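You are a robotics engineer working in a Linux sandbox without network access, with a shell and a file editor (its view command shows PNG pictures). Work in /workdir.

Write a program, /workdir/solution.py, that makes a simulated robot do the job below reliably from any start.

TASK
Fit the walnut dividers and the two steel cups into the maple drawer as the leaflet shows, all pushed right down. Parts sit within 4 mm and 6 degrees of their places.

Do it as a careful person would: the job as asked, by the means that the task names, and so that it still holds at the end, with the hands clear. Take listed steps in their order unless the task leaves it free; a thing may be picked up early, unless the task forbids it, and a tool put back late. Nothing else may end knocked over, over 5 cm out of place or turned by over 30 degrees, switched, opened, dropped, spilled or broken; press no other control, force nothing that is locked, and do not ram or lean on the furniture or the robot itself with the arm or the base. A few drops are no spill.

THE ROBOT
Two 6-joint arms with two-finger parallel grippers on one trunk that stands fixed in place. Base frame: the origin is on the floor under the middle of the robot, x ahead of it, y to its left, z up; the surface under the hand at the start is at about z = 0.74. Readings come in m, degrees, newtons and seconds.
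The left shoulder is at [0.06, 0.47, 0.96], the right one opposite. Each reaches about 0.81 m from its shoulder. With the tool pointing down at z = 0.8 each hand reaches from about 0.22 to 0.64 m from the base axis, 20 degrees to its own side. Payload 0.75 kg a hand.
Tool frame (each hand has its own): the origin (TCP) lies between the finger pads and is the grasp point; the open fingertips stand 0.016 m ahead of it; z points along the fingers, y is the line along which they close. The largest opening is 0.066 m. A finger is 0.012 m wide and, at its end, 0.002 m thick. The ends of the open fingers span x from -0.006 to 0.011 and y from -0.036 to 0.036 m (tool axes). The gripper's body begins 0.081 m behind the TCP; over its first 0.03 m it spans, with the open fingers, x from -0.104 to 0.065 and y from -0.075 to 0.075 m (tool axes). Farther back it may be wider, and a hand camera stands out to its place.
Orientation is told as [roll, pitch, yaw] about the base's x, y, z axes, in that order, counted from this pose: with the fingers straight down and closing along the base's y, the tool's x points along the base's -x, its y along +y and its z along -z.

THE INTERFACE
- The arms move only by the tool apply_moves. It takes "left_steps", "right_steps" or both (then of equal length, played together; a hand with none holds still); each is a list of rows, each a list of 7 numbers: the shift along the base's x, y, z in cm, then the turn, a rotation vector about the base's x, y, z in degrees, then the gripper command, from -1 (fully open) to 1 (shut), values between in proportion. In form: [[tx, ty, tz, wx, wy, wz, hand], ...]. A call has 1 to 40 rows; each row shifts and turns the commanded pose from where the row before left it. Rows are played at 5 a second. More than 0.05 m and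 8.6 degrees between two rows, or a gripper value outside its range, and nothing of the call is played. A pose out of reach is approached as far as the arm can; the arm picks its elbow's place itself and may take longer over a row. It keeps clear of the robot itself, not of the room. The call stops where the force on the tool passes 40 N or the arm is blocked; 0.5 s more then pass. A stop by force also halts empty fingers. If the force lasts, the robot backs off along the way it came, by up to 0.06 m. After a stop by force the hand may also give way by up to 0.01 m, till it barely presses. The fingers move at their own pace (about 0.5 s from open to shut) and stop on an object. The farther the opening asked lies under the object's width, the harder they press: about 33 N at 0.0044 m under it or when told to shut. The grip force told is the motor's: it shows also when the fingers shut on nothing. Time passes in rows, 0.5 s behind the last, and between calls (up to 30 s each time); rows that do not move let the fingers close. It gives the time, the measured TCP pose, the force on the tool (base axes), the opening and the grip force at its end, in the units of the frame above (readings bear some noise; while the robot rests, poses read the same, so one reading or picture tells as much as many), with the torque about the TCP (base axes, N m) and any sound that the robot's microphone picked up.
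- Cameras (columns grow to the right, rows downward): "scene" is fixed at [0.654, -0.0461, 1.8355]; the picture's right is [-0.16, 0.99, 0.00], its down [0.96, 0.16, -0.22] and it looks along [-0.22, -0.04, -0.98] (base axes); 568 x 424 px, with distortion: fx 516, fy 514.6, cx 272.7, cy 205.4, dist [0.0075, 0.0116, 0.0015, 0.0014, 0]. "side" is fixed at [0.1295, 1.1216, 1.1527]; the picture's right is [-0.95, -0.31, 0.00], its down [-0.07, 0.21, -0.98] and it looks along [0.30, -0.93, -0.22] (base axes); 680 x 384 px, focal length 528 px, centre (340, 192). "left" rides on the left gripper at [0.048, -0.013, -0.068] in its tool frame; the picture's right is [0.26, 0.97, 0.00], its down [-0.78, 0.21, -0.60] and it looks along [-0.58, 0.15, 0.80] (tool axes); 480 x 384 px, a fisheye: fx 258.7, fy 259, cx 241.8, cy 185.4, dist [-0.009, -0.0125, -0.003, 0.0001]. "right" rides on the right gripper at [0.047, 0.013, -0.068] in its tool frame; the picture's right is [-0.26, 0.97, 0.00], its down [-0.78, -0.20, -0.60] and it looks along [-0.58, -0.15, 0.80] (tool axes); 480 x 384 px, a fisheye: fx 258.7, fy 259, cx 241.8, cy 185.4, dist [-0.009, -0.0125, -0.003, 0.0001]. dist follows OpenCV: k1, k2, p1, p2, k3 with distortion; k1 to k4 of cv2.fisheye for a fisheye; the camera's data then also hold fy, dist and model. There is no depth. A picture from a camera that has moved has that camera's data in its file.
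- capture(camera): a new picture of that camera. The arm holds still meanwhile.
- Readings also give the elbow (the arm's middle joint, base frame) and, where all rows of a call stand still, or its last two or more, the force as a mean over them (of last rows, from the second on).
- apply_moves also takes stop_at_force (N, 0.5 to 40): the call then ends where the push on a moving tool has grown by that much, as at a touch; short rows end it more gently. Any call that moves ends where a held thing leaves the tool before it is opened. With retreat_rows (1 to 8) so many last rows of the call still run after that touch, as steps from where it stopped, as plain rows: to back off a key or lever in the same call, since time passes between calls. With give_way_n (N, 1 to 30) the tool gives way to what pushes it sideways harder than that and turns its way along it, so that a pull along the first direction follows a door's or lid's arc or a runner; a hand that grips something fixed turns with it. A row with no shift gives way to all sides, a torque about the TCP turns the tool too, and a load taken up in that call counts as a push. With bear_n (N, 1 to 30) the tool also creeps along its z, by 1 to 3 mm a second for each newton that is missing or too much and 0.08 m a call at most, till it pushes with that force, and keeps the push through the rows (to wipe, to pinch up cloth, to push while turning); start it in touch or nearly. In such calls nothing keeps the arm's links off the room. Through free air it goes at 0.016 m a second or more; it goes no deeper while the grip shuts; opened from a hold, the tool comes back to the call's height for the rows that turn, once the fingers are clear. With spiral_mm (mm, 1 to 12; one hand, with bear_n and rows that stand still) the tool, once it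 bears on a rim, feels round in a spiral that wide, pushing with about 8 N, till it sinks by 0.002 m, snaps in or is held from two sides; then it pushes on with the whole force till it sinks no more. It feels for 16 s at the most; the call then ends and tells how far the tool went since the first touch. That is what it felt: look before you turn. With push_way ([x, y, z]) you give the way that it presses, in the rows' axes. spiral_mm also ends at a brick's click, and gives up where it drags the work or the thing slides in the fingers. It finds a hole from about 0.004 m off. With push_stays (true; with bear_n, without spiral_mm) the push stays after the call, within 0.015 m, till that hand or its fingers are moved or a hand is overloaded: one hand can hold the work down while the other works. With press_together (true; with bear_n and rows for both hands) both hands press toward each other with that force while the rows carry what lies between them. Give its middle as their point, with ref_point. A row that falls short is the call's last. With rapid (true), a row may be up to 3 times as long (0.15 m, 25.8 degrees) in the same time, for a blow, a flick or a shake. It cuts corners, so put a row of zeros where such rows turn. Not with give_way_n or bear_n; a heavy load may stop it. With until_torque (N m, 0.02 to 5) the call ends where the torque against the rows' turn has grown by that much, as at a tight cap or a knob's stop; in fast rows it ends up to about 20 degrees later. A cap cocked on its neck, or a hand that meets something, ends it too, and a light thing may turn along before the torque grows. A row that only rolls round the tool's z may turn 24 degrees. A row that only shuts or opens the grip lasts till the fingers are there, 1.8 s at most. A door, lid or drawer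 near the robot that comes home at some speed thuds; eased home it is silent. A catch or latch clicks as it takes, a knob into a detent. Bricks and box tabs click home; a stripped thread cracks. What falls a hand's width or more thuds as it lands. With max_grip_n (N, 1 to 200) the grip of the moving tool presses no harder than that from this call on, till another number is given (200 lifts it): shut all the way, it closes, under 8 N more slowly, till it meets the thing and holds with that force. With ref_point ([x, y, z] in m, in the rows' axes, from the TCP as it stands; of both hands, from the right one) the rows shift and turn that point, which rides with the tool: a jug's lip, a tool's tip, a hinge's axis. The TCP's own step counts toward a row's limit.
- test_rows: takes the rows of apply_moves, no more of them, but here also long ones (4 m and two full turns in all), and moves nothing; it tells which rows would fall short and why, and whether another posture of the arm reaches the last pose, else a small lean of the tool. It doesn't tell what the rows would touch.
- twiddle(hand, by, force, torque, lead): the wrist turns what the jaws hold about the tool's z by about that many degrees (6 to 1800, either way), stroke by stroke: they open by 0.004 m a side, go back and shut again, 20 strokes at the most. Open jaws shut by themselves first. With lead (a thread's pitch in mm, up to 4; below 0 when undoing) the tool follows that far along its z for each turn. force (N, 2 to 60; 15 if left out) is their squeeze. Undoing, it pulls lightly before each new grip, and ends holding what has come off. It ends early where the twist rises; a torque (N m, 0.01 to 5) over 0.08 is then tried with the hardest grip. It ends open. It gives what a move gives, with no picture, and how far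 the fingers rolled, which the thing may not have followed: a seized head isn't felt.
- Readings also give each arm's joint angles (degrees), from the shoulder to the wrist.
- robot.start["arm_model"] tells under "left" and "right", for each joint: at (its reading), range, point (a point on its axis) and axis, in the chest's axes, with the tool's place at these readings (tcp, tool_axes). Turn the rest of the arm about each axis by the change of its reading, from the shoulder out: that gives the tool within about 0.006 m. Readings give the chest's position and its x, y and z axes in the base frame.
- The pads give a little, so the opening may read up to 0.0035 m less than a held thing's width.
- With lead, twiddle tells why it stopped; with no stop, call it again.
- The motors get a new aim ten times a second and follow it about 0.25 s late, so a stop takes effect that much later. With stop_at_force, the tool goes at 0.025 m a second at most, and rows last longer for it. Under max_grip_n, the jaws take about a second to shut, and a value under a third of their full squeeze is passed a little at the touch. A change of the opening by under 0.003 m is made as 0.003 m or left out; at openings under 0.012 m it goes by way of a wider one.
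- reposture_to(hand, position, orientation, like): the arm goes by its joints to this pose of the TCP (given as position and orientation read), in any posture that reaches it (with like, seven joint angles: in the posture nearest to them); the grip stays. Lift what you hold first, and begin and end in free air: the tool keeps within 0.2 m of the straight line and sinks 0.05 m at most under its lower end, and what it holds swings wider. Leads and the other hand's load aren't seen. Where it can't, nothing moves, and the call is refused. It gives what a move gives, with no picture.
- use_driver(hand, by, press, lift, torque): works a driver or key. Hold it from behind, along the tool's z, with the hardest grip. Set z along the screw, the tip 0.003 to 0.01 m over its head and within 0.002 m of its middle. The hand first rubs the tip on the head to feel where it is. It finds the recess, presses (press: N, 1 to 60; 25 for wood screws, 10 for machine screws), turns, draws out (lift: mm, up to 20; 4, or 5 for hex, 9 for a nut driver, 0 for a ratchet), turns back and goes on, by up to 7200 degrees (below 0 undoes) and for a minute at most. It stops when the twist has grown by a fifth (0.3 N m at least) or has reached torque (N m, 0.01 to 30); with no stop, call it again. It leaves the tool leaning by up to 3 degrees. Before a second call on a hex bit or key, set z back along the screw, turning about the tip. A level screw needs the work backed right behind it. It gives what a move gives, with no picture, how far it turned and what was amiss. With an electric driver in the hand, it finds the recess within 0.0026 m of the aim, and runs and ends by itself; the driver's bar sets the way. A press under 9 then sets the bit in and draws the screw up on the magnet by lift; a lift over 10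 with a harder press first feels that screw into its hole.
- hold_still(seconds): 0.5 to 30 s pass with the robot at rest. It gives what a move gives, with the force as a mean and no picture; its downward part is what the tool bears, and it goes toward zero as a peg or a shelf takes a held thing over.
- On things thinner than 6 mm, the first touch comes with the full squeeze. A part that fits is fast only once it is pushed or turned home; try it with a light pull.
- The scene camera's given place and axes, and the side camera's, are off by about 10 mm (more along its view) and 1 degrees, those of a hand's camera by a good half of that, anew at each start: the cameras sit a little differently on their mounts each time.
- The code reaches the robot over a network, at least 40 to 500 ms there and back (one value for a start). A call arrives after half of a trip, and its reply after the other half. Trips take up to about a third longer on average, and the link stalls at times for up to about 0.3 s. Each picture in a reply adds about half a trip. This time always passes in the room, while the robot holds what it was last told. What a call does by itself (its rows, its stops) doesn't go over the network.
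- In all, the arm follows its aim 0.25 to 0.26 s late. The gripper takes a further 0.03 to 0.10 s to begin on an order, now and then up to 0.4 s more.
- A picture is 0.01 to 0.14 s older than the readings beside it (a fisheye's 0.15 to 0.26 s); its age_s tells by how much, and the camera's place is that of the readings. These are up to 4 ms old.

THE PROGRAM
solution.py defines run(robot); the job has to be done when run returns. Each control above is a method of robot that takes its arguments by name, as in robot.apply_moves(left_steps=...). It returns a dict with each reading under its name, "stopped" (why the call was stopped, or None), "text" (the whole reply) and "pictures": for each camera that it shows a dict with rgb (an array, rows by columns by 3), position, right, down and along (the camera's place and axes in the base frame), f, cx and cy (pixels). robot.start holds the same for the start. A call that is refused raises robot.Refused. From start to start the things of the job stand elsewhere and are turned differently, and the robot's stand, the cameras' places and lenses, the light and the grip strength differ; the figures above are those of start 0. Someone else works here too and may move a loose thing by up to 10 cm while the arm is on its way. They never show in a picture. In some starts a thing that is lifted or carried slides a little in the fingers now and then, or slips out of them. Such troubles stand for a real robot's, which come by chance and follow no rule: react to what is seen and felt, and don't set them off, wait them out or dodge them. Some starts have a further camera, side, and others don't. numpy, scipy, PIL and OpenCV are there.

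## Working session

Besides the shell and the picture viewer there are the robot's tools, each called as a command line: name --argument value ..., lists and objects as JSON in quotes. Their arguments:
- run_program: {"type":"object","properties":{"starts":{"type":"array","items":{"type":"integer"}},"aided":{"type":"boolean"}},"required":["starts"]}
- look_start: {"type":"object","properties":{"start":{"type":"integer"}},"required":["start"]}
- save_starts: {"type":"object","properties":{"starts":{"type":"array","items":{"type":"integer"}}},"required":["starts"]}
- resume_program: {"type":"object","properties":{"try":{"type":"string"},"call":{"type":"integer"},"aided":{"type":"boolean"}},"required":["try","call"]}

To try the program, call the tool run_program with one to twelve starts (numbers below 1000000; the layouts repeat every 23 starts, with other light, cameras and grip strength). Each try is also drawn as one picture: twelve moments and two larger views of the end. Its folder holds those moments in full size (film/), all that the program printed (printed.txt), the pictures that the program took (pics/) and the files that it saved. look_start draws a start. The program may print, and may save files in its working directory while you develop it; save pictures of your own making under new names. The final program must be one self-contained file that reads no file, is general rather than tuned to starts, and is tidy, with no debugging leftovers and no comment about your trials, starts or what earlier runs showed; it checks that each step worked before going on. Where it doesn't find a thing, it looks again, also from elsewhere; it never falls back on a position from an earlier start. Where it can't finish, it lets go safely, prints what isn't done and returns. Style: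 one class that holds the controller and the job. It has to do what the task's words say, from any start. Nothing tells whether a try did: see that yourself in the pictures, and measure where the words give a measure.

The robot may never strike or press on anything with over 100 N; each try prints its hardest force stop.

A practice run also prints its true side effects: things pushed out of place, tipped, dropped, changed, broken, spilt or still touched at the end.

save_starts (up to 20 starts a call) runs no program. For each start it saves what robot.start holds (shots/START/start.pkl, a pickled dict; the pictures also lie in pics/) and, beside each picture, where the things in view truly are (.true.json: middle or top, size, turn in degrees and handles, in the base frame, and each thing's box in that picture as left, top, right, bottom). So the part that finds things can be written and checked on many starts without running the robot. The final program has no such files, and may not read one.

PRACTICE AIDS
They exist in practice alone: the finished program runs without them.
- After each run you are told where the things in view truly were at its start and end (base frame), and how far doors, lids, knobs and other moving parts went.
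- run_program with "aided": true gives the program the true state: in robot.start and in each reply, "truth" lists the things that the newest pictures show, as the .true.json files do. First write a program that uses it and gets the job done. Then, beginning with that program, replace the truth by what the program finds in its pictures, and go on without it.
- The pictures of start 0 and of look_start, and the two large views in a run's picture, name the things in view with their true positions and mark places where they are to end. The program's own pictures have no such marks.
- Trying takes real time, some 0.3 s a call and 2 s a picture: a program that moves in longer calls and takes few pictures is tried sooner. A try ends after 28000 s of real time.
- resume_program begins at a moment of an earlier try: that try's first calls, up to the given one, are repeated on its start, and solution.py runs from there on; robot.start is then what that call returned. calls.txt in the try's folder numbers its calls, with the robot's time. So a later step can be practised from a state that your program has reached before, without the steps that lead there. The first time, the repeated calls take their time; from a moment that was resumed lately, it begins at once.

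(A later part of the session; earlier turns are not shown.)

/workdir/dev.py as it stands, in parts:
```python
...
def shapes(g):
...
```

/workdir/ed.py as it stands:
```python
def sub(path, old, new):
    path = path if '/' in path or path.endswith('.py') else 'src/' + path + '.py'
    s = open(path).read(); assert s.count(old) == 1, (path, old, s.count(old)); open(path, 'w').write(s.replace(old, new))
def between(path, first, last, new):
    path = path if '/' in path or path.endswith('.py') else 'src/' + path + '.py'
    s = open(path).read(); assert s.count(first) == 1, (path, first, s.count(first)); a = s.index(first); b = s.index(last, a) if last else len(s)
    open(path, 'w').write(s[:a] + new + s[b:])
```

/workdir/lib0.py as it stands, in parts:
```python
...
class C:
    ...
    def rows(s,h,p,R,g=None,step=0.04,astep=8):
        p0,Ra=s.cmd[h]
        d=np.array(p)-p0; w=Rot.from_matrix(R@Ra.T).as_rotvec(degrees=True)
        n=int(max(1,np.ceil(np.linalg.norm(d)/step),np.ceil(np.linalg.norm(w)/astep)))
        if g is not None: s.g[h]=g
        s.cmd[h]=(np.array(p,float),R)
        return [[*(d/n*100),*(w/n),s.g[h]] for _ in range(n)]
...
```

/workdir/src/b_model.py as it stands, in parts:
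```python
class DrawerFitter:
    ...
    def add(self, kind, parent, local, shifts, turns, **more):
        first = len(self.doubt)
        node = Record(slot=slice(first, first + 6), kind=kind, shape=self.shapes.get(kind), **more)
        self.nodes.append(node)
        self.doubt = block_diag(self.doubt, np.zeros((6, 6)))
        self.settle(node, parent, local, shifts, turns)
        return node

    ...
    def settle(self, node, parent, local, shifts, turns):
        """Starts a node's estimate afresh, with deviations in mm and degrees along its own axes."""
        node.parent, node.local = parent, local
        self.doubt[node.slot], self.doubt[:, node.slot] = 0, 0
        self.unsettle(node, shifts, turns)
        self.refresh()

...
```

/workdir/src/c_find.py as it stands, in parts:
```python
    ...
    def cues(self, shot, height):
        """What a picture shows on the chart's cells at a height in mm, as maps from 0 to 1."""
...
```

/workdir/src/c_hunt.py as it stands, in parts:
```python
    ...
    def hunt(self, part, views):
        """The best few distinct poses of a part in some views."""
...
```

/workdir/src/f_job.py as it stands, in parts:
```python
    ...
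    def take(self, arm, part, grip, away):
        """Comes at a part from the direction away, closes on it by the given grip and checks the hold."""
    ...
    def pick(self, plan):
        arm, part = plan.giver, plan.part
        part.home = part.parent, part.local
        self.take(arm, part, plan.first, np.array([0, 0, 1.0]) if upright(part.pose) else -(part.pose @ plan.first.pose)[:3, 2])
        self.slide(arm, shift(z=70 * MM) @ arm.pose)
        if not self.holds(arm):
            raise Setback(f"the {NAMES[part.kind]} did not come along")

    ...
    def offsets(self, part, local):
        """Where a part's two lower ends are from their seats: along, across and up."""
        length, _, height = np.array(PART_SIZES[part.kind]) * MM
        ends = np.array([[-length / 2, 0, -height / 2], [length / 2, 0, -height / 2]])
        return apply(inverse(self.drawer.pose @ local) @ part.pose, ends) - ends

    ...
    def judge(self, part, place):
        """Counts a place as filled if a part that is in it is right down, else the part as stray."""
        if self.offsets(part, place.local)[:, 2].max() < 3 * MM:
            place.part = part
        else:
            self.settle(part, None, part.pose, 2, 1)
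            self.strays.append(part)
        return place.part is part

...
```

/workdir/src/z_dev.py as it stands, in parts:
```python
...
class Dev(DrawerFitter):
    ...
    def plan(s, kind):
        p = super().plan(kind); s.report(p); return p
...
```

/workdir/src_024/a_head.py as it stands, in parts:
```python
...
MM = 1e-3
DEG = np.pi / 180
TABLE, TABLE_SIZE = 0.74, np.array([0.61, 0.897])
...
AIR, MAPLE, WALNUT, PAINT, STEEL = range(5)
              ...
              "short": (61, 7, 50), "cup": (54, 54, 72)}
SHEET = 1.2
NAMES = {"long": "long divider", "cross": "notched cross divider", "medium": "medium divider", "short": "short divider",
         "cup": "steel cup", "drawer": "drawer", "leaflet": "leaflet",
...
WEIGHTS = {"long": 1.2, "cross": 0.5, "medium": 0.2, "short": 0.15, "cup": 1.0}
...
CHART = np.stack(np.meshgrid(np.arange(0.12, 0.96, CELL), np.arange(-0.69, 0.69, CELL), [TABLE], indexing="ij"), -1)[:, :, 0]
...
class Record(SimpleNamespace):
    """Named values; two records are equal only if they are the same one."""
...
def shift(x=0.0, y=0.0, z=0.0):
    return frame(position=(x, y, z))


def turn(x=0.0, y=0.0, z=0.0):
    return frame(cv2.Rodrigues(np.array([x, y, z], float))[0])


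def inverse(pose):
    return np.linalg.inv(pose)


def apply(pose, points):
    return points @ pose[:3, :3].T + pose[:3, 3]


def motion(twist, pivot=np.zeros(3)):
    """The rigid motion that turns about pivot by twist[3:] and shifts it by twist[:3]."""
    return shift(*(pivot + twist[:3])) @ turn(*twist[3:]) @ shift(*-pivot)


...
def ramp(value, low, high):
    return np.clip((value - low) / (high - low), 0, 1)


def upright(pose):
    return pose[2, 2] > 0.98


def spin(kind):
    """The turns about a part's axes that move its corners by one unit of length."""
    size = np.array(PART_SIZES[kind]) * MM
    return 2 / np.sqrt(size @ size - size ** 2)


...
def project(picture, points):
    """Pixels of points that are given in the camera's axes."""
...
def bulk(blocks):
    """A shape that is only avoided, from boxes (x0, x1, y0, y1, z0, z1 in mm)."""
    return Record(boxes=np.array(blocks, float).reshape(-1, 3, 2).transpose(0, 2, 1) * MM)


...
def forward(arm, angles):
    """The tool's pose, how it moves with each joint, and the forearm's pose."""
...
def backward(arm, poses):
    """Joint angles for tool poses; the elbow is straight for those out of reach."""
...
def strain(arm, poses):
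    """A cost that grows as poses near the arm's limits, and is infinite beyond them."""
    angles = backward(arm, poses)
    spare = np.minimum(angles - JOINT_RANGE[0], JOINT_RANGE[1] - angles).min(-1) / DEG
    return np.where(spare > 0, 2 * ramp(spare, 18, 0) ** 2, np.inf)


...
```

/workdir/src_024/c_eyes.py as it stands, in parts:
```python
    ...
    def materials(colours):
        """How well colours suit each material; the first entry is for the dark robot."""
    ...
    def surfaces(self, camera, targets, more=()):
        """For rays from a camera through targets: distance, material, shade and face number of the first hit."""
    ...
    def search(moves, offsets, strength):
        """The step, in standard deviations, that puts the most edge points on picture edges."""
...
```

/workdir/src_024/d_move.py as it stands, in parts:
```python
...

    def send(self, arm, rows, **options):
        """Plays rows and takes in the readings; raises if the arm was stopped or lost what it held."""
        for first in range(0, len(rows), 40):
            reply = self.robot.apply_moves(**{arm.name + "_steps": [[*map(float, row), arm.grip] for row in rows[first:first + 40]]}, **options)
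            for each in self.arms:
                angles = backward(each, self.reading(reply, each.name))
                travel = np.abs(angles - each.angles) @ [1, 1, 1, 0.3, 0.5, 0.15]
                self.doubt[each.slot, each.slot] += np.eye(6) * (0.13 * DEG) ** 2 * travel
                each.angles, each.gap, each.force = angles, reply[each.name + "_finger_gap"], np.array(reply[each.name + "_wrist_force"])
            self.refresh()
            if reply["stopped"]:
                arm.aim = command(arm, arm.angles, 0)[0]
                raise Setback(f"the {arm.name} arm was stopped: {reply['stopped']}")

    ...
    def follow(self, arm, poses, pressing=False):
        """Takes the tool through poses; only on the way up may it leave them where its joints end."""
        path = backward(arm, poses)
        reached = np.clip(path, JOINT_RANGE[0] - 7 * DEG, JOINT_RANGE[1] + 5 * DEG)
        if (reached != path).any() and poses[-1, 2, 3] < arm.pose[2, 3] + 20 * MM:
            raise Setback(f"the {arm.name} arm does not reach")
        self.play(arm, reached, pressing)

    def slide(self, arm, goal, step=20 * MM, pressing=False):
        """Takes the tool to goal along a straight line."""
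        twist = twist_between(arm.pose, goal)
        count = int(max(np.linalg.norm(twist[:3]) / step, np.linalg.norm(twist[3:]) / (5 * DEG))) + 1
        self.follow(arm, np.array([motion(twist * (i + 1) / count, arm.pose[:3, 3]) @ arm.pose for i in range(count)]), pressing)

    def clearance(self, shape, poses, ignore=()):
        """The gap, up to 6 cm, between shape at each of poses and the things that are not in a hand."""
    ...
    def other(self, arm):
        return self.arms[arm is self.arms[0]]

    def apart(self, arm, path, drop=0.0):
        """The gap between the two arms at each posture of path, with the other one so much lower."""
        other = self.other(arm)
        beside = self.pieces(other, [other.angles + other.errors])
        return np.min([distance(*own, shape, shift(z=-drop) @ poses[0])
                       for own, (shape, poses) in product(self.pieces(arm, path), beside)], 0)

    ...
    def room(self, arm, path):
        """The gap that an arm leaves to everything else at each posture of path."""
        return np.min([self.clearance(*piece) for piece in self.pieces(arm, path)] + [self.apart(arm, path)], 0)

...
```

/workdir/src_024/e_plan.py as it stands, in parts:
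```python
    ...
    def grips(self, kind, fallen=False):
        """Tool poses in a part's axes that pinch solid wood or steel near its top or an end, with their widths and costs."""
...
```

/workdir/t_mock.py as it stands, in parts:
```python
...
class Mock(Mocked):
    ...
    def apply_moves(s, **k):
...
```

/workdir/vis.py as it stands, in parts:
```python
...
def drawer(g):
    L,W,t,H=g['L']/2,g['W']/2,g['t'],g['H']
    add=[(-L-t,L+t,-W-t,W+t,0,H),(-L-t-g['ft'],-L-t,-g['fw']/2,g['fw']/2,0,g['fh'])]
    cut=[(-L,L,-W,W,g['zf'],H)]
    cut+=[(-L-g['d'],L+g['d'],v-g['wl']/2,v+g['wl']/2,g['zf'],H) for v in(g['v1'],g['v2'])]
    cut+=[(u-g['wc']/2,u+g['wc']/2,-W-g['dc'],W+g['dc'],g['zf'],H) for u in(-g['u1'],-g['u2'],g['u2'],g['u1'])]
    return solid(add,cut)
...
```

```bash
cd /workdir && python - <<'E'
from ed import *
sub('d_move','''    def send(self, arm, rows, **options):
        """Plays rows and takes in the readings; raises if the arm was stopped or lost what it held."""
        for first in range(0, len(rows), 40):
            reply = self.robot.apply_moves(**{arm.name + "_steps": [[*map(float, row), arm.grip] for row in rows[first:first + 40]]}, **options)
''','''    def send(self, arm, rows):
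        """Plays rows and takes in the readings; raises if the arm was stopped or lost what it held."""
        for first in range(0, len(rows), 40):
            steps = [[*map(float, row), arm.grip] for row in rows[first:first + 40]]
            try:
                reply = self.robot.apply_moves(**{arm.name + "_steps": steps})
            except self.robot.Refused as refusal:
                reply = {**self.robot.hold_still(seconds=0.5), "stopped": f"refused, {refusal}"}
''')
sub('f_job','[:, 2].max() < 3 * MM:\n            place.part = part','[:, 2].max() < TOLERANCE:\n            place.part = part')
sub('a_head','SHEET = 1.2\n','SHEET = 1.2  # The thickness of a cup\'s wall.\nTOLERANCE = 4 * MM\n')
E
awk 'length>125 {print FILENAME": "FNR": "$0}' src/[a-y]_*.py
```

```text
src/a_head.py: 38:          "short rest": ((110, 45), [("medium", 55, 27.5), ("medium", 55, -27.5), ("short", -70, 27.5), ("short", -70, -27.5)])}
src/a_head.py: 46: FRICTION, DRAG, SAG = np.array([[0.085, 0.03, 0.34, 0.15, 0.14, 0.12], [0, 1.65, 0, 0, 0, 0], [0, 2.67, 0.96, 2.76, 3.68, 0]]) * DEG
src/a_head.py: 210:         shapes[kind] = bulk([(-length, length, -width, width, 0, 6), *[(x - 12, x + 12, y - 3, y + 3, 0, 18) for x, y in lugs]])
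src/a_head.py: 221:     body = [(-27, 27, -75, 75, -108, -81), (40, 66, -27, 27, -92, -62), (-110, -30, -22, 22, -148, -97), (-35, 35, -35, 35, -225, -108)]
src/a_head.py: 242:         apart = np.abs(middles - (axes @ (low + high) / 2)[..., None]) - halves - (np.abs(axes) @ (high - low) / 2)[..., None]
src/a_head.py: 260:     """The pose to ask for so that the soft joints stop at angles, coming from below (lead 1) or above (-1); and their friction."""
src/b_model.py: 38:                        bias=np.zeros(6), leads=np.array([0, 0.4, 0.4, 0, 0.4, 0]), gap=start[name + "_finger_gap"], grip=-1.0,
src/c_eyes.py: 9:         maple = (red > 0.05) & (red < 0.36) & (yellow > 0.25) & (yellow < 0.66) & (yellow > 1.25 * red) & (colours[:, 1] > 70)
src/c_eyes.py: 24:                 joints = np.array([arm.shoulder, arm.forearm[:3, 3], *apply(arm.pose, np.array([(0, 0, -0.2), (0, 0, -0.05)]))])
src/c_eyes.py: 25:                 cv2.polylines(near_arms, [project(picture, apply(inverse(camera.pose), joints)).astype(np.int32)], False, 1, 170)
src/c_eyes.py: 26:         return Record(camera=camera, picture=picture, clear=clear, near_arms=near_arms, gap=camera.parent and camera.parent.gap,
src/c_eyes.py: 59:                 colours = cv2.remap(shot.image, (pixels[:, None] + offsets[:, None] * normal[:, None]).astype(np.float32), None,
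src/c_eyes.py: 66:             camera.local = motion(deviations * self.search(np.vstack(slopes) * deviations, offsets, np.vstack(strengths))) @ camera.local
src/c_eyes.py: 78:         walnut = ramp(red, 0.04, 0.1) * ramp(hue + blur, -0.035, 0.015) * ramp(light + 1.5 * np.minimum(red, 0.4), 0.45, 0.15)
src/c_eyes.py: 100:         return WALNUT, np.where(upward & ((z > 24) | (axis < 2)), 0.38 - 0.2 * groove * (axis < 2), np.where(groove, 0.15, 0.21))
src/c_eyes.py: 149:             moves[labels // 1000 == i] = sweep[labels // 1000 == i] @ (self.levers(body, origin) - self.levers(shot.camera, origin))
src/c_eyes.py: 151:         inset = radius * scale * np.interp((outs[keep] * slope).sum(1) / scale, (-2, -1, -0.6, 0.6, 1, 2), (-1, 0, -0.15, 0.15, 0, 1))
src/c_eyes.py: 177:             suit = np.where((own == AIR)[:, None], 1 - 0.7 * suits[other, rows] * (other != STEEL)[:, None], suits[own, rows])
src/c_eyes.py: 184:         strength = peak * contrast / (1 + contrast) * fitting * np.where(edges.sign[:, None] * bright < 0, np.where(mixed, 0.8, 0.45), 1)
src/c_eyes.py: 239:                 scope = unit if stage == "wide" else np.linalg.cholesky(np.linalg.inv(unit + moves.T @ moves / len(moves) / 25))
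src/c_find.py: 38:                 corners = apply(back @ body.pose, np.array([corner for box in body.shape.boxes for corner in product(*box.T)]))
src/c_find.py: 39:                 cv2.fillConvexPoly(free, cv2.convexHull(project(shot.picture, corners).astype(np.int32)), float(other is thing))
src/c_find.py: 73:         blue = cv2.boxFilter(self.cues(shot, 0)["table"] ** 2, -1, np.round(TABLE_SIZE[::-1] / CELL).astype(int), borderType=cv2.BORDER_CONSTANT)
src/c_find.py: 85:         paper = cv2.remap(self.materials(shot.image)[PAINT], pixels, None, cv2.INTER_NEAREST, borderMode=cv2.BORDER_REPLICATE)
src/c_hunt.py: 24:             face = list(product(*[[out / 2] if out else (np.arange(count) + 0.5) / count - 0.5 for out, count in zip(normal, counts)]))
src/c_hunt.py: 27:         points, normals = (points * size @ turned + poses[:, None, :3, 3]).astype(np.float32), (np.array(normals) @ turned).astype(np.float32)
src/c_hunt.py: 53:             trials[..., :3, :3] = Rotation.from_rotvec((steps[..., 3:] * spin(part.kind)).reshape(-1, 3)).as_matrix().reshape(24, 50, 3, 3)
src/c_hunt.py: 66:         trials = [part.home, *[(self.drawer, place.local) for place in self.places if place.kind == part.kind and not place.part]]
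src/c_hunt.py: 93:         for guess in (self.hunt(part, [above])[0], shift(*part.last[:2, 3], TABLE + 0.03), *[shift(0.45, y, TABLE) for y in (0, 0.3, -0.3)]):
src/d_move.py: 16:                 each.angles, each.gap, each.force = angles, reply[each.name + "_finger_gap"], np.array(reply[each.name + "_wrist_force"])
src/d_move.py: 59:         self.follow(arm, np.array([motion(twist * (i + 1) / count, arm.pose[:3, 3]) @ arm.pose for i in range(count)]), pressing)
src/d_move.py: 66:                 hulls = [Record(boxes=np.array([[s.boxes[:, 0].min(0), s.boxes[:, 1].max(0)]])) for s in (shape, thing.shape)]
src/d_move.py: 96:         if not other.held and min(self.apart(arm, [end]), self.apart(arm, [end], -0.1), self.apart(arm, [(start + end) / 2])) < 40 * MM:
src/d_move.py: 109:                 path += list(np.linspace(a, b, int(np.linalg.norm((b - a) * [2.2, 2.2, 1.8, 1, 1.2, 1]) / (6.5 * DEG)) + 2)[1:])
src/d_move.py: 124:         options = np.array(list(product(np.arange(0, 360, 15), (25, 38, 50), (0, 30, 150, 180, 210, 330), (0.2, 0.25, 0.31))))
src/d_move.py: 133:         costs = (strain(arm, tools) + 4 * (1 - np.abs(lines @ facing) / ranges) + 8 * np.abs(ranges - 0.2) + 2 * np.abs(sights[:, 2, 1])
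src/d_move.py: 134:                  + 20 * (1 - (lines * sights[:, :3, 2]).sum(1) / ranges) + 0.15 * np.linalg.norm(postures - arm.angles, axis=1))
src/e_plan.py: 11:         edges += [(turn(z=yaw * DEG) @ turn(y=np.pi / 2) @ shift(z=length / 2 - 8 * MM), thickness, height, 1.0) for yaw in yaws]
src/e_plan.py: 13:             edges += [(turn(z=yaw * DEG) @ shift(0, (length - SHEET * MM) / 2, height / 2 - depth * MM), SHEET * MM, length, extra)
src/e_plan.py: 20:                               for yaw, lean, step in product((0, 180), np.arange(-75, 76, stride), range(-steps, steps + 1))])
src/e_plan.py: 21:             tilts, levers = np.arccos(np.clip(-poses[:, 2, 2], -1, 1)) / DEG, np.cross(poses[:, :3, 3], poses[:, :3, 1])[:, 2]
src/e_plan.py: 22:             costs = extra + (np.minimum(tilts, 60 + tilts / 2) / 35) ** 2 + (WEIGHTS[kind] * levers / 0.03) ** 2 + (levers / length) ** 2
src/e_plan.py: 40:                  @ turn(y=np.pi + lean) @ shift(-2 * MM, 0, -16 * MM), height * MM, 4 + (lean / 0.25) ** 2 + (WEIGHTS[kind] * x / 15) ** 2)
src/e_plan.py: 71:         part, grips = next(part for part in self.parts if part.kind == kind and part.parent is not self.drawer), self.grips(kind)
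src/e_plan.py: 99:                            (self.shapes["forearm"], forward(arm, backward(arm, pose[0] @ grip))[2][None])] for arm, grip in hands)
src/e_plan.py: 123:                 best = Record(cost=pick[index] + put[index], part=part, giver=arm, taker=arm, first=grips[index], seat=seat[index])
src/f_job.py: 25:         """Fits a thing to a picture, as having been moved by one of amounts if that suits better; tells whether it is there."""
src/f_job.py: 40:         """Fits the drawer and a part that is going into it to the pictures of both hands; tells whether the part was seen."""
src/f_job.py: 124:         self.settle(part, arm, motion(error, inverse(grip.pose)[:3, 3]) @ inverse(grip.pose), 1.2 - 0.9 * across, 0.4 + 1.1 * across)
src/f_job.py: 126:         self.things, self.strays = ([thing for thing in things if thing is not part] for things in (self.things, self.strays))
src/f_job.py: 131:         self.take(arm, part, plan.first, np.array([0, 0, 1.0]) if upright(part.pose) else -(part.pose @ plan.first.pose)[:3, 2])
src/f_job.py: 167:             poses.append(foot @ turn(y=slope / length * (1 - row / rows), z=swing / max(length, 0.12) * np.sin(row * 0.5)) @ shift(z=tall / 2))
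src/f_job.py: 172:         self.slide(arm, self.drawer.pose @ seat.local @ shift(z=height) @ inverse(arm.held.local), (5 if pressing else 10) * MM, pressing)
src/f_job.py: 195:             stalls = stalls + 1 if self.offsets(part, seat.local)[:, 2].max() > goal + max(0.33 * (top - goal), 4 * MM) else 0
src/f_job.py: 288:         hook = shift(*min(apply(self.drawer.pose, walls), key=lambda point: point[0])) @ shift(32 * MM, 0, 3 * MM) @ turn(y=np.pi)
```

```bash
cd /workdir && awk 'length>120 && length<=125 {print FILENAME": "FNR": "$0}' src/[a-y]_*.py
```

```text
src/a_head.py: 41: CHART = np.stack(np.meshgrid(np.arange(0.12, 0.96, CELL), np.arange(-0.69, 0.69, CELL), [TABLE], indexing="ij"), -1)[:, :, 0]
src/a_head.py: 149:     """A shape that is also looked for: blocks minus cuts, with points along its outer edges, which are rounded by radius."""
src/a_head.py: 183:     return Record(boxes=np.array(cover), points=np.vstack(points), ways=np.vstack(ways), outs=np.vstack(outs), radius=radius,
src/b_model.py: 37:         arm = self.add("hand", None, reading, 0, 0, name=name, side=side, **vars(arm), angles=angles, errors=np.zeros(6),
src/b_model.py: 61:         self.doubt[node.slot, node.slot] += np.diag(np.r_[np.ones(3) * shifts * MM, np.ones(3) * turns * DEG] ** 2 + 1e-14)
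src/c_eyes.py: 34:         blade = [(6.5, 1.1, 16), (6.5, 0, 16), (-2.4, 0, 14.4), (17, 23, -36), (17, 6, -36), (-26, 6, -45), (-26, 23, -45)]
src/c_eyes.py: 38:             dense = (hull[:, None, None] + (hull - hull[:, None])[:, :, None] * np.linspace(0, 1, 5)[:, None]).reshape(-1, 3)
src/c_eyes.py: 46:         lines = np.array([[[8.18, 4.81, 11.88], [13.93, 15.75, -15.21]], [[-4.34, 0.69, 9.61], [-15.13, 3.58, -21.25]]]) * MM
src/c_eyes.py: 62:                 peak = (change > np.roll(change, 1, 1)) & (change >= np.roll(change, -1, 1)) & (np.abs(offsets) <= reach)
src/c_eyes.py: 123:             grazing[rays] = (np.abs(way[rays, axis]) < 0.17 * np.linalg.norm(way[rays], axis=1)) & (material[rays] == WALNUT)
src/c_eyes.py: 144:         _, material, shade, face, grazing = (v.reshape(4, -1) for v in self.surfaces(shot.camera, probes.reshape(-1, 3)))
src/c_eyes.py: 152:         edges = dict(pixels=pixels - inset[:, None] * normal, tangent=tangent, normal=normal, labels=labels, moves=moves,
src/c_eyes.py: 153:                      alone=same[0] & same[2] & ~grazing.any(0), faint=grazing.any(0), scale=scale, material=material[::3].T,
src/c_eyes.py: 159:         """Offsets across each edge point, the strength of fitting picture edges there, and how much a lack of them tells."""
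src/c_find.py: 17:                     lit=suits[MAPLE] * ramp(logs[..., 1], -0.55, -0.05), paint=suits[PAINT] * ramp(logs[..., 1], -0.2, 0.25),
src/c_find.py: 66:             poses.append(shift(*CHART[row, column]) @ turn(z=yaws[index] * DEG) @ shift(z=-thing.shape.boxes[:, 0, 2].min()))
src/c_find.py: 84:         pixels = project(shot.picture, points @ seen[:, :3, :3].transpose(0, 2, 1) + seen[:, None, :3, 3]).astype(np.float32)
src/c_hunt.py: 5:         """A camera's place, and for its rays to the chart's cells: their votes for a missing part, and how far they get."""
src/c_hunt.py: 50:             steps = random.normal(size=(24, 50, 6)) * (random.random((24, 50, 6)) < 0.5) * np.linspace(0, reach, 50)[:, None]
src/d_move.py: 122:         """Takes an arm's camera to where it sees target along facing or against it, clear of the other arm's way down."""
src/d_move.py: 138:             if min(self.room(arm, posture), self.apart(arm, posture, drop), self.apart(arm, posture, drop / 2)) > 35 * MM:
src/e_plan.py: 5:         """Tool poses in a part's axes that pinch solid wood or steel near its top or an end, with their widths and costs."""
src/e_plan.py: 8:         edges = [(turn(z=yaw * DEG) @ shift(z=height / 2 - depth * MM), thickness, length, extra) for yaw, (depth, extra) in
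src/e_plan.py: 39:         return [(turn(x=side * np.pi / 2) @ shift(x * MM, 0, (5 + 6 * abs(np.sin(lean)) - thickness / 2) * MM) @ turn(z=yaw)
src/e_plan.py: 57:         """For each grip: the cost of fitting the part with it, the part's pose in the drawer and its height on release."""
src/e_plan.py: 77:         """The pairs of grips with which two hands can meet and part with some margin, by rising total cost up to limit."""
src/e_plan.py: 101:                     and all(self.clearance(*piece, [part]) > 35 * MM for piece in (own[0], other[0], (part.shape, pose)))):
src/e_plan.py: 118:         """The cheapest way for a part to one place, given each arm's costs of the grips; it may begin with a hand-over."""
src/e_plan.py: 145:         alike = sum((grips.pose[:, :3, :3] * pose[:3, :3]).sum((1, 2)) > 1 + 2 * np.cos(20 * DEG) for pose in self.shunned)
src/f_job.py: 199:         """Fits the held part into its seat, unless it has slid in the fingers so that its route has to be planned anew."""
src/f_job.py: 289:         arm = min(self.arms, key=lambda arm: strain(arm, hook) + strain(arm, shift(-0.06) @ hook) + 100 * bool(arm.held))
```

```bash
cd /workdir && cp -r src src_025 && cat > tmp/wrap.py <<'EOF'
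E = {}
E['a_head'] = {
38: '''         "short rest": ((110, 45), [("medium", 55, 27.5), ("medium", 55, -27.5),
                                    ("short", -70, 27.5), ("short", -70, -27.5)])}''',
40: '''# The chart: a grid of points at the table's height, on which things are searched for.
CELL = 3 * MM''',
41: '''CHART = np.stack(np.meshgrid(np.arange(0.12, 0.96, CELL), np.arange(-0.69, 0.69, CELL), [TABLE], indexing="ij"),
                 -1)[:, :, 0]''',
46: '''FRICTION = np.array([0.085, 0.03, 0.34, 0.15, 0.14, 0.12]) * DEG
DRAG = np.array([0, 1.65, 0, 0, 0, 0]) * DEG
SAG = np.array([0, 2.67, 0.96, 2.76, 3.68, 0]) * DEG''',
149: '''    """A shape that is also looked for: blocks minus cuts, with points along its edges, rounded by radius."""''',
183: '''    return Record(boxes=np.array(cover), points=np.vstack(points), ways=np.vstack(ways), outs=np.vstack(outs),''',
184: '''                  radius=radius, labels=np.concatenate(labels), ranks=np.concatenate(ranks))''',
210: '''        shapes[kind] = bulk([(-length, length, -width, width, 0, 6),
                             *[(x - 12, x + 12, y - 3, y + 3, 0, 18) for x, y in lugs]])''',
221: '''    body = [(-27, 27, -75, 75, -108, -81), (40, 66, -27, 27, -92, -62),
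            (-110, -30, -22, 22, -148, -97), (-35, 35, -35, 35, -225, -108)]''',
242: '''        apart = (np.abs(middles - (axes @ (low + high) / 2)[..., None])
                 - halves - (np.abs(axes) @ (high - low) / 2)[..., None])''',
260: '''    """The aim at which the soft joints stop at angles, from below (lead 1) or above (-1); and their friction."""''',
}
E['b_model'] = {
37: '''        arm = self.add("hand", None, reading, 0, 0, name=name, side=side, **vars(arm), angles=angles,''',
38: '''                       errors=np.zeros(6), bias=np.zeros(6), leads=np.array([0, 0.4, 0.4, 0, 0.4, 0]),''',
39: '''                       gap=start[name + "_finger_gap"], grip=-1.0, held=None, width=0.0, intended=None)''',
61: '''        deviations = np.r_[np.ones(3) * shifts * MM, np.ones(3) * turns * DEG]
        self.doubt[node.slot, node.slot] += np.diag(deviations ** 2 + 1e-14)''',
}
E['c_eyes'] = {
9: '''        maple = (red > 0.05) & (red < 0.36) & (yellow > 0.25) & (yellow < 0.66) & (yellow > 1.25 * red)
        maple &= colours[:, 1] > 70''',
24: '''                hand = apply(arm.pose, np.array([(0, 0, -0.2), (0, 0, -0.05)]))
                joints = apply(inverse(camera.pose), np.array([arm.shoulder, arm.forearm[:3, 3], *hand]))''',
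25: '''                cv2.polylines(near_arms, [project(picture, joints).astype(np.int32)], False, 1, 170)''',
26: '''        return Record(camera=camera, picture=picture, clear=clear, near_arms=near_arms,''',
27: '''                      gap=camera.parent and camera.parent.gap, image=image / camera.gain.astype(np.float32))''',
34: '''        blade = [(6.5, 1.1, 16), (6.5, 0, 16), (-2.4, 0, 14.4),
                 (17, 23, -36), (17, 6, -36), (-26, 6, -45), (-26, 23, -45)]''',
38: '''            dense = np.linspace(hull, hull[:, None], 5).reshape(-1, 3)''',
46: '''        lines = np.array([[[8.18, 4.81, 11.88], [13.93, 15.75, -15.21]],
                          [[-4.34, 0.69, 9.61], [-15.13, 3.58, -21.25]]]) * MM''',
59: '''                places = (pixels[:, None] + offsets[:, None] * normal[:, None]).astype(np.float32)''',
60: '''                colours = cv2.remap(shot.image, places, None, cv2.INTER_LINEAR, borderMode=cv2.BORDER_REPLICATE)''',
62: '''                peak = (change > np.roll(change, 1, 1)) & (change >= np.roll(change, -1, 1))
                peak &= np.abs(offsets) <= reach''',
66: '''            step = self.search(np.vstack(slopes) * deviations, offsets, np.vstack(strengths))
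            camera.local = motion(deviations * step) @ camera.local''',
78: '''        walnut = (ramp(red, 0.04, 0.1) * ramp(hue + blur, -0.035, 0.015)
                  * ramp(light + 1.5 * np.minimum(red, 0.4), 0.45, 0.15))''',
100: '''        lit = upward & ((z > 24) | (axis < 2))
        return WALNUT, np.where(lit, 0.38 - 0.2 * groove * (axis < 2), np.where(groove, 0.15, 0.21))''',
123: '''            glancing = np.abs(way[rays, axis]) < 0.17 * np.linalg.norm(way[rays], axis=1)
            grazing[rays] = glancing & (material[rays] == WALNUT)''',
144: '''        hits = self.surfaces(shot.camera, probes.reshape(-1, 3))
        _, material, shade, face, grazing = (values.reshape(4, -1) for values in hits)''',
149: '''            own = labels // 1000 == i
            moves[own] = sweep[own] @ (self.levers(body, origin) - self.levers(shot.camera, origin))''',
151: '''        facing = (outs[keep] * slope).sum(1) / scale
        inset = radius * scale * np.interp(facing, (-2, -1, -0.6, 0.6, 1, 2), (-1, 0, -0.15, 0.15, 0, 1))''',
152: '''        edges = dict(pixels=pixels - inset[:, None] * normal, tangent=tangent, normal=normal, labels=labels,''',
153: '''                     moves=moves, alone=same[0] & same[2] & ~grazing.any(0), faint=grazing.any(0), scale=scale,''',
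154: '''                     material=material[::3].T, near_arms=shot.near_arms[row, column][keep] > 0,''',
159: '''        """Offsets across each edge point, the strength of fitting picture edges there, and what their lack tells."""''',
177: '''            unlike = 1 - 0.7 * suits[other, rows] * (other != STEEL)[:, None]
            suit = np.where((own == AIR)[:, None], unlike, suits[own, rows])''',
184: '''        agreement = np.where(edges.sign[:, None] * bright < 0, np.where(mixed, 0.8, 0.45), 1)
        strength = peak * contrast / (1 + contrast) * fitting * agreement''',
239: '''                narrowed = np.linalg.inv(unit + moves.T @ moves / len(moves) / 25)
                scope = unit if stage == "wide" else np.linalg.cholesky(narrowed)''',
}
E['c_find'] = {
17: '''                    lit=suits[MAPLE] * ramp(logs[..., 1], -0.55, -0.05),
                    paint=suits[PAINT] * ramp(logs[..., 1], -0.2, 0.25),''',
38: '''                corners = np.array([corner for box in body.shape.boxes for corner in product(*box.T)])
                pixels = project(shot.picture, apply(back @ body.pose, corners)).astype(np.int32)''',
39: '''                cv2.fillConvexPoly(free, cv2.convexHull(pixels), float(other is thing))''',
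66: '''            foot = thing.shape.boxes[:, 0, 2].min()
            poses.append(shift(*CHART[row, column]) @ turn(z=yaws[index] * DEG) @ shift(z=-foot))''',
73: '''        size = np.round(TABLE_SIZE[::-1] / CELL).astype(int)
        blue = cv2.boxFilter(self.cues(shot, 0)["table"] ** 2, -1, size, borderType=cv2.BORDER_CONSTANT)''',
84: '''        pixels = project(shot.picture, points @ seen[:, :3, :3].transpose(0, 2, 1) + seen[:, None, :3, 3])''',
85: '''        paper = cv2.remap(self.materials(shot.image)[PAINT], pixels.astype(np.float32), None, cv2.INTER_NEAREST,
                          borderMode=cv2.BORDER_REPLICATE)''',
}
E['c_hunt'] = {
5: '''        """A camera's place and, for its rays to the chart's cells, their votes for a lost part and their reach."""''',
24: '''            face = list(product(*[[out / 2] if out else (np.arange(count) + 0.5) / count - 0.5
                                  for out, count in zip(normal, counts)]))''',
27: '''        points = (points * size @ turned + poses[:, None, :3, 3]).astype(np.float32)
        normals = (np.array(normals) @ turned).astype(np.float32)''',
50: '''            steps = random.normal(size=(24, 50, 6)) * (random.random((24, 50, 6)) < 0.5)
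            steps *= np.linspace(0, reach, 50)[:, None]
            turns = Rotation.from_rotvec((steps[..., 3:] * spin(part.kind)).reshape(-1, 3))''',
53: '''            trials[..., :3, :3] = turns.as_matrix().reshape(24, 50, 3, 3)''',
66: '''        trials = [part.home, *[(self.drawer, place.local) for place in self.open_places(part.kind)]]''',
93: '''        spots = [shift(*part.last[:2, 3], TABLE + 0.03), *[shift(0.45, y, TABLE) for y in (0, 0.3, -0.3)]]
        for guess in (self.hunt(part, [above])[0], *spots):''',
}
E['d_move'] = {
16: '''                each.angles, each.gap = angles, reply[each.name + "_finger_gap"]''',
59: '''        poses = [motion(twist * (i + 1) / count, arm.pose[:3, 3]) @ arm.pose for i in range(count)]
        self.follow(arm, np.array(poses), pressing)''',
66: '''                hulls = [Record(boxes=np.array([[each.boxes[:, 0].min(0), each.boxes[:, 1].max(0)]]))
                         for each in (shape, thing.shape)]''',
96: '''        gap = min(self.apart(arm, [end]), self.apart(arm, [end], -0.1), self.apart(arm, [(start + end) / 2]))
        if not other.held and gap < 40 * MM:''',
109: '''                count = int(np.linalg.norm((b - a) * [2.2, 2.2, 1.8, 1, 1.2, 1]) / (6.5 * DEG)) + 2
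                path += list(np.linspace(a, b, count)[1:])''',
122: '''        """Takes an arm's camera to where it sees target along or against facing, clear of the other arm's way."""''',
124: '''        bearings, dips, rolls = np.arange(0, 360, 15), (25, 38, 50), (0, 30, 150, 180, 210, 330)
        options = np.array(list(product(bearings, dips, rolls, (0.2, 0.25, 0.31))))''',
133: '''        costs = (strain(arm, tools) + 4 * (1 - np.abs(lines @ facing) / ranges) + 8 * np.abs(ranges - 0.2)
                 + 2 * np.abs(sights[:, 2, 1]) + 20 * (1 - (lines * sights[:, :3, 2]).sum(1) / ranges)''',
134: '''                 + 0.15 * np.linalg.norm(postures - arm.angles, axis=1))''',
138: '''            if min(self.room(arm, posture), *[self.apart(arm, posture, each) for each in (drop, drop / 2)]) > 35 * MM:''',
}
E['e_plan'] = {
5: '''        """Tool poses in a part's axes that pinch solid wood or steel near its top or an end, with widths and costs."""''',
8: '''        depths = ((3, 0), (18, 0)) if kind == "cup" else ((10, 0), (4, 1.0))
        edges = [(turn(z=yaw * DEG) @ shift(z=height / 2 - depth * MM), thickness, length, extra)''',
9: '''                 for yaw, (depth, extra) in product(yaws[:len(yaws) // 2], depths)]''',
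11: '''        edges += [(turn(z=yaw * DEG) @ turn(y=np.pi / 2) @ shift(z=length / 2 - 8 * MM), thickness, height, 1.0)
                  for yaw in yaws]''',
13: '''            wall = (length - SHEET * MM) / 2
            edges += [(turn(z=yaw * DEG) @ shift(0, wall, height / 2 - depth * MM), SHEET * MM, length, extra)''',
19: '''            choices = product((0, 180), np.arange(-75, 76, stride), range(-steps, steps + 1))
            poses = np.array([edge @ turn(z=yaw * DEG) @ shift(step * spacing) @ turn(y=np.pi + lean * DEG)''',
20: '''                              for yaw, lean, step in choices])''',
21: '''            tilts = np.arccos(np.clip(-poses[:, 2, 2], -1, 1)) / DEG
            levers = np.cross(poses[:, :3, 3], poses[:, :3, 1])[:, 2]''',
22: '''            costs = (extra + (np.minimum(tilts, 60 + tilts / 2) / 35) ** 2
                     + (WEIGHTS[kind] * levers / 0.03) ** 2 + (levers / length) ** 2)''',
39: '''        return [(turn(x=side * np.pi / 2) @ shift(x * MM, 0, (5 + 6 * abs(np.sin(lean)) - thickness / 2) * MM)''',
40: '''                 @ turn(z=yaw) @ turn(y=np.pi + lean) @ shift(-2 * MM, 0, -16 * MM),
                 height * MM, 4 + (lean / 0.25) ** 2 + (WEIGHTS[kind] * x / 15) ** 2)''',
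57: '''        """For each grip: the cost of fitting the part by it, its pose in the drawer and its height on release."""''',
69: '''    def open_places(self, kind):
        return [place for place in self.places if place.kind == kind and not place.part]

    def loose_parts(self, kind):
        return [part for part in self.parts if part.kind == kind and part.parent is not self.drawer]

    def reachable(self, kind):''',
71: '''        part, grips = self.loose_parts(kind)[0], self.grips(kind)''',
73: '''                   for place in self.open_places(kind))''',
77: '''        """The pairs of grips with which two hands can meet and part with a margin, by rising cost up to limit."""''',
99: '''                           (self.shapes["forearm"], forward(arm, backward(arm, pose[0] @ grip))[2][None])]
                          for arm, grip in hands)
            pieces = own[0], other[0], (part.shape, pose)''',
101: '''                    and all(self.clearance(*piece, [part]) > 35 * MM for piece in pieces)):''',
118: '''        """The cheapest way for a part to one place, by each arm's costs of the grips; it may need a hand-over."""''',
123: '''                best = Record(cost=pick[index] + put[index], part=part, giver=arm, taker=arm,
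                              first=grips[index], seat=seat[index])''',
141: '''        parts, places = self.loose_parts(kind), self.open_places(kind)''',
142: None,
145: '''        alike = sum((grips.pose[:, :3, :3] * pose[:3, :3]).sum((1, 2)) > 1 + 2 * np.cos(20 * DEG)
                    for pose in self.shunned)''',
}
E['f_job'] = {
25: '''        """Fits a thing to a picture, as moved by one of amounts if that suits better; tells whether it is there."""''',
40: '''        """Fits the drawer and a part that goes into it to both hands' pictures; tells whether the part was seen."""''',
124: '''        held = motion(error, inverse(grip.pose)[:3, 3]) @ inverse(grip.pose)
        self.settle(part, arm, held, 1.2 - 0.9 * across, 0.4 + 1.1 * across)''',
126: '''        self.things = [thing for thing in self.things if thing is not part]
        self.strays = [stray for stray in self.strays if stray is not part]''',
131: '''        away = np.array([0, 0, 1.0]) if upright(part.pose) else -(part.pose @ plan.first.pose)[:3, 2]
        self.take(arm, part, plan.first, away)''',
167: '''            lean = turn(y=slope / length * (1 - row / rows), z=swing / max(length, 0.12) * np.sin(row * 0.5))
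            poses.append(foot @ lean @ shift(z=tall / 2))''',
172: '''        goal = self.drawer.pose @ seat.local @ shift(z=height) @ inverse(arm.held.local)
        self.slide(arm, goal, (5 if pressing else 10) * MM, pressing)''',
195: '''            stalled = self.offsets(part, seat.local)[:, 2].max() > goal + max(0.33 * (top - goal), 4 * MM)
            stalls = stalls + 1 if stalled else 0''',
199: '''        """Fits the held part into its seat, unless it has slid in the fingers so far that it needs a new plan."""''',
288: '''        nearest = min(apply(self.drawer.pose, walls), key=lambda point: point[0])
        hook = shift(*nearest) @ shift(32 * MM, 0, 3 * MM) @ turn(y=np.pi)''',
289: '''        arm = min(self.arms, key=lambda arm: strain(arm, hook) + strain(arm, shift(-0.06) @ hook)
                  + 100 * bool(arm.held))''',
}
for f, edits in E.items():
    L = open(f'src_025/{f}.py').read().split('\n')
    for n in sorted(edits, reverse=True):
        L[n - 1:n] = [] if edits[n] is None else [edits[n]]
    open(f'src/{f}.py', 'w').write('\n'.join(L))
EOF
python tmp/wrap.py; awk 'length>120 {print FILENAME": "FNR": "$0}' src/[a-y]_*.py; diff -r src_025 src | grep "^<" | cut -c1-70 | head -100; grep -n "force" src/*.py | cut -c1-100
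```

```text
<          "short rest": ((110, 45), [("medium", 55, 27.5), ("medium",
< CHART = np.stack(np.meshgrid(np.arange(0.12, 0.96, CELL), np.arange(
< FRICTION, DRAG, SAG = np.array([[0.085, 0.03, 0.34, 0.15, 0.14, 0.12
<     """A shape that is also looked for: blocks minus cuts, with poin
<     return Record(boxes=np.array(cover), points=np.vstack(points), w
<                   labels=np.concatenate(labels), ranks=np.concatenat
<         shapes[kind] = bulk([(-length, length, -width, width, 0, 6),
<     body = [(-27, 27, -75, 75, -108, -81), (40, 66, -27, 27, -92, -6
<         apart = np.abs(middles - (axes @ (low + high) / 2)[..., None
<     """The pose to ask for so that the soft joints stop at angles, c
<         arm = self.add("hand", None, reading, 0, 0, name=name, side=
<                        bias=np.zeros(6), leads=np.array([0, 0.4, 0.4
<                        held=None, width=0.0, intended=None)
<         self.doubt[node.slot, node.slot] += np.diag(np.r_[np.ones(3)
<         maple = (red > 0.05) & (red < 0.36) & (yellow > 0.25) & (yel
<                 joints = np.array([arm.shoulder, arm.forearm[:3, 3],
<                 cv2.polylines(near_arms, [project(picture, apply(inv
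<         return Record(camera=camera, picture=picture, clear=clear, n
<                       image=image / camera.gain.astype(np.float32))
<         blade = [(6.5, 1.1, 16), (6.5, 0, 16), (-2.4, 0, 14.4), (17,
<             dense = (hull[:, None, None] + (hull - hull[:, None])[:,
<         lines = np.array([[[8.18, 4.81, 11.88], [13.93, 15.75, -15.2
<                 colours = cv2.remap(shot.image, (pixels[:, None] + o
<                                     cv2.INTER_LINEAR, borderMode=cv2
<                 peak = (change > np.roll(change, 1, 1)) & (change >=
<             camera.local = motion(deviations * self.search(np.vstack
<         walnut = ramp(red, 0.04, 0.1) * ramp(hue + blur, -0.035, 0.0
<         return WALNUT, np.where(upward & ((z > 24) | (axis < 2)), 0.
<             grazing[rays] = (np.abs(way[rays, axis]) < 0.17 * np.lin
<         _, material, shade, face, grazing = (v.reshape(4, -1) for v 
<             moves[labels // 1000 == i] = sweep[labels // 1000 == i] 
<         inset = radius * scale * np.interp((outs[keep] * slope).sum(
<         edges = dict(pixels=pixels - inset[:, None] * normal, tangen
<                      alone=same[0] & same[2] & ~grazing.any(0), fain
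<                      near_arms=shot.near_arms[row, column][keep] > 0
<         """Offsets across each edge point, the strength of fitting p
<             suit = np.where((own == AIR)[:, None], 1 - 0.7 * suits[o
<         strength = peak * contrast / (1 + contrast) * fitting * np.w
<                 scope = unit if stage == "wide" else np.linalg.chole
<                     lit=suits[MAPLE] * ramp(logs[..., 1], -0.55, -0.
<                 corners = apply(back @ body.pose, np.array([corner f
<                 cv2.fillConvexPoly(free, cv2.convexHull(project(shot
<             poses.append(shift(*CHART[row, column]) @ turn(z=yaws[in
<         blue = cv2.boxFilter(self.cues(shot, 0)["table"] ** 2, -1, n
<         pixels = project(shot.picture, points @ seen[:, :3, :3].tran
<         paper = cv2.remap(self.materials(shot.image)[PAINT], pixels,
<         """A camera's place, and for its rays to the chart's cells: 
<             face = list(product(*[[out / 2] if out else (np.arange(c
<         points, normals = (points * size @ turned + poses[:, None, :
<             steps = random.normal(size=(24, 50, 6)) * (random.random
<             trials[..., :3, :3] = Rotation.from_rotvec((steps[..., 3
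<         trials = [part.home, *[(self.drawer, place.local) for place 
<         for guess in (self.hunt(part, [above])[0], shift(*part.last[
<                 each.angles, each.gap, each.force = angles, reply[ea
<         self.follow(arm, np.array([motion(twist * (i + 1) / count, a
<                 hulls = [Record(boxes=np.array([[s.boxes[:, 0].min(0
<         if not other.held and min(self.apart(arm, [end]), self.apart
<                 path += list(np.linspace(a, b, int(np.linalg.norm((b
<         """Takes an arm's camera to where it sees target along facin
<         options = np.array(list(product(np.arange(0, 360, 15), (25, 
<         costs = (strain(arm, tools) + 4 * (1 - np.abs(lines @ facing
<                  + 20 * (1 - (lines * sights[:, :3, 2]).sum(1) / ran
<             if min(self.room(arm, posture), self.apart(arm, posture,
<         """Tool poses in a part's axes that pinch solid wood or stee
<         edges = [(turn(z=yaw * DEG) @ shift(z=height / 2 - depth * M
<                  product(yaws[:len(yaws) // 2], ((3, 0), (18, 0)) if
<         edges += [(turn(z=yaw * DEG) @ turn(y=np.pi / 2) @ shift(z=l
<             edges += [(turn(z=yaw * DEG) @ shift(0, (length - SHEET 
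<                               for yaw, lean, step in product((0, 180
<             tilts, levers = np.arccos(np.clip(-poses[:, 2, 2], -1, 1
<             costs = extra + (np.minimum(tilts, 60 + tilts / 2) / 35)
<         return [(turn(x=side * np.pi / 2) @ shift(x * MM, 0, (5 + 6 
<                  @ turn(y=np.pi + lean) @ shift(-2 * MM, 0, -16 * MM
<         """For each grip: the cost of fitting the part with it, the 
<         part, grips = next(part for part in self.parts if part.kind 
<                    for place in self.places if place.kind == kind an
<         """The pairs of grips with which two hands can meet and part
<                            (self.shapes["forearm"], forward(arm, bac
<                     and all(self.clearance(*piece, [part]) > 35 * MM
<         """The cheapest way for a part to one place, given each arm'
<                 best = Record(cost=pick[index] + put[index], part=pa
<         parts = [part for part in self.parts if part.kind == kind an
<         places = [place for place in self.places if place.kind == ki
<         alike = sum((grips.pose[:, :3, :3] * pose[:3, :3]).sum((1, 2
<         """Fits a thing to a picture, as having been moved by one of
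<         """Fits the drawer and a part that is going into it to the p
<         self.settle(part, arm, motion(error, inverse(grip.pose)[:3, 
<         self.things, self.strays = ([thing for thing in things if th
<         self.take(arm, part, plan.first, np.array([0, 0, 1.0]) if up
<             poses.append(foot @ turn(y=slope / length * (1 - row / r
<         self.slide(arm, self.drawer.pose @ seat.local @ shift(z=heig
<             stalls = stalls + 1 if self.offsets(part, seat.local)[:,
<         """Fits the held part into its seat, unless it has slid in t
<         hook = shift(*min(apply(self.drawer.pose, walls), key=lambda
<         arm = min(self.arms, key=lambda arm: strain(arm, hook) + str
src/z_dev.py:54:        s.moves.append(dict(arm=arm.name, start=a0, path=path - arm.errors, end=arm.
src/z_dev.py:118:        log(head, '%-7s' % words, part.kind, o[0], o[1], 'F', arm.force, 'inhand', 
```

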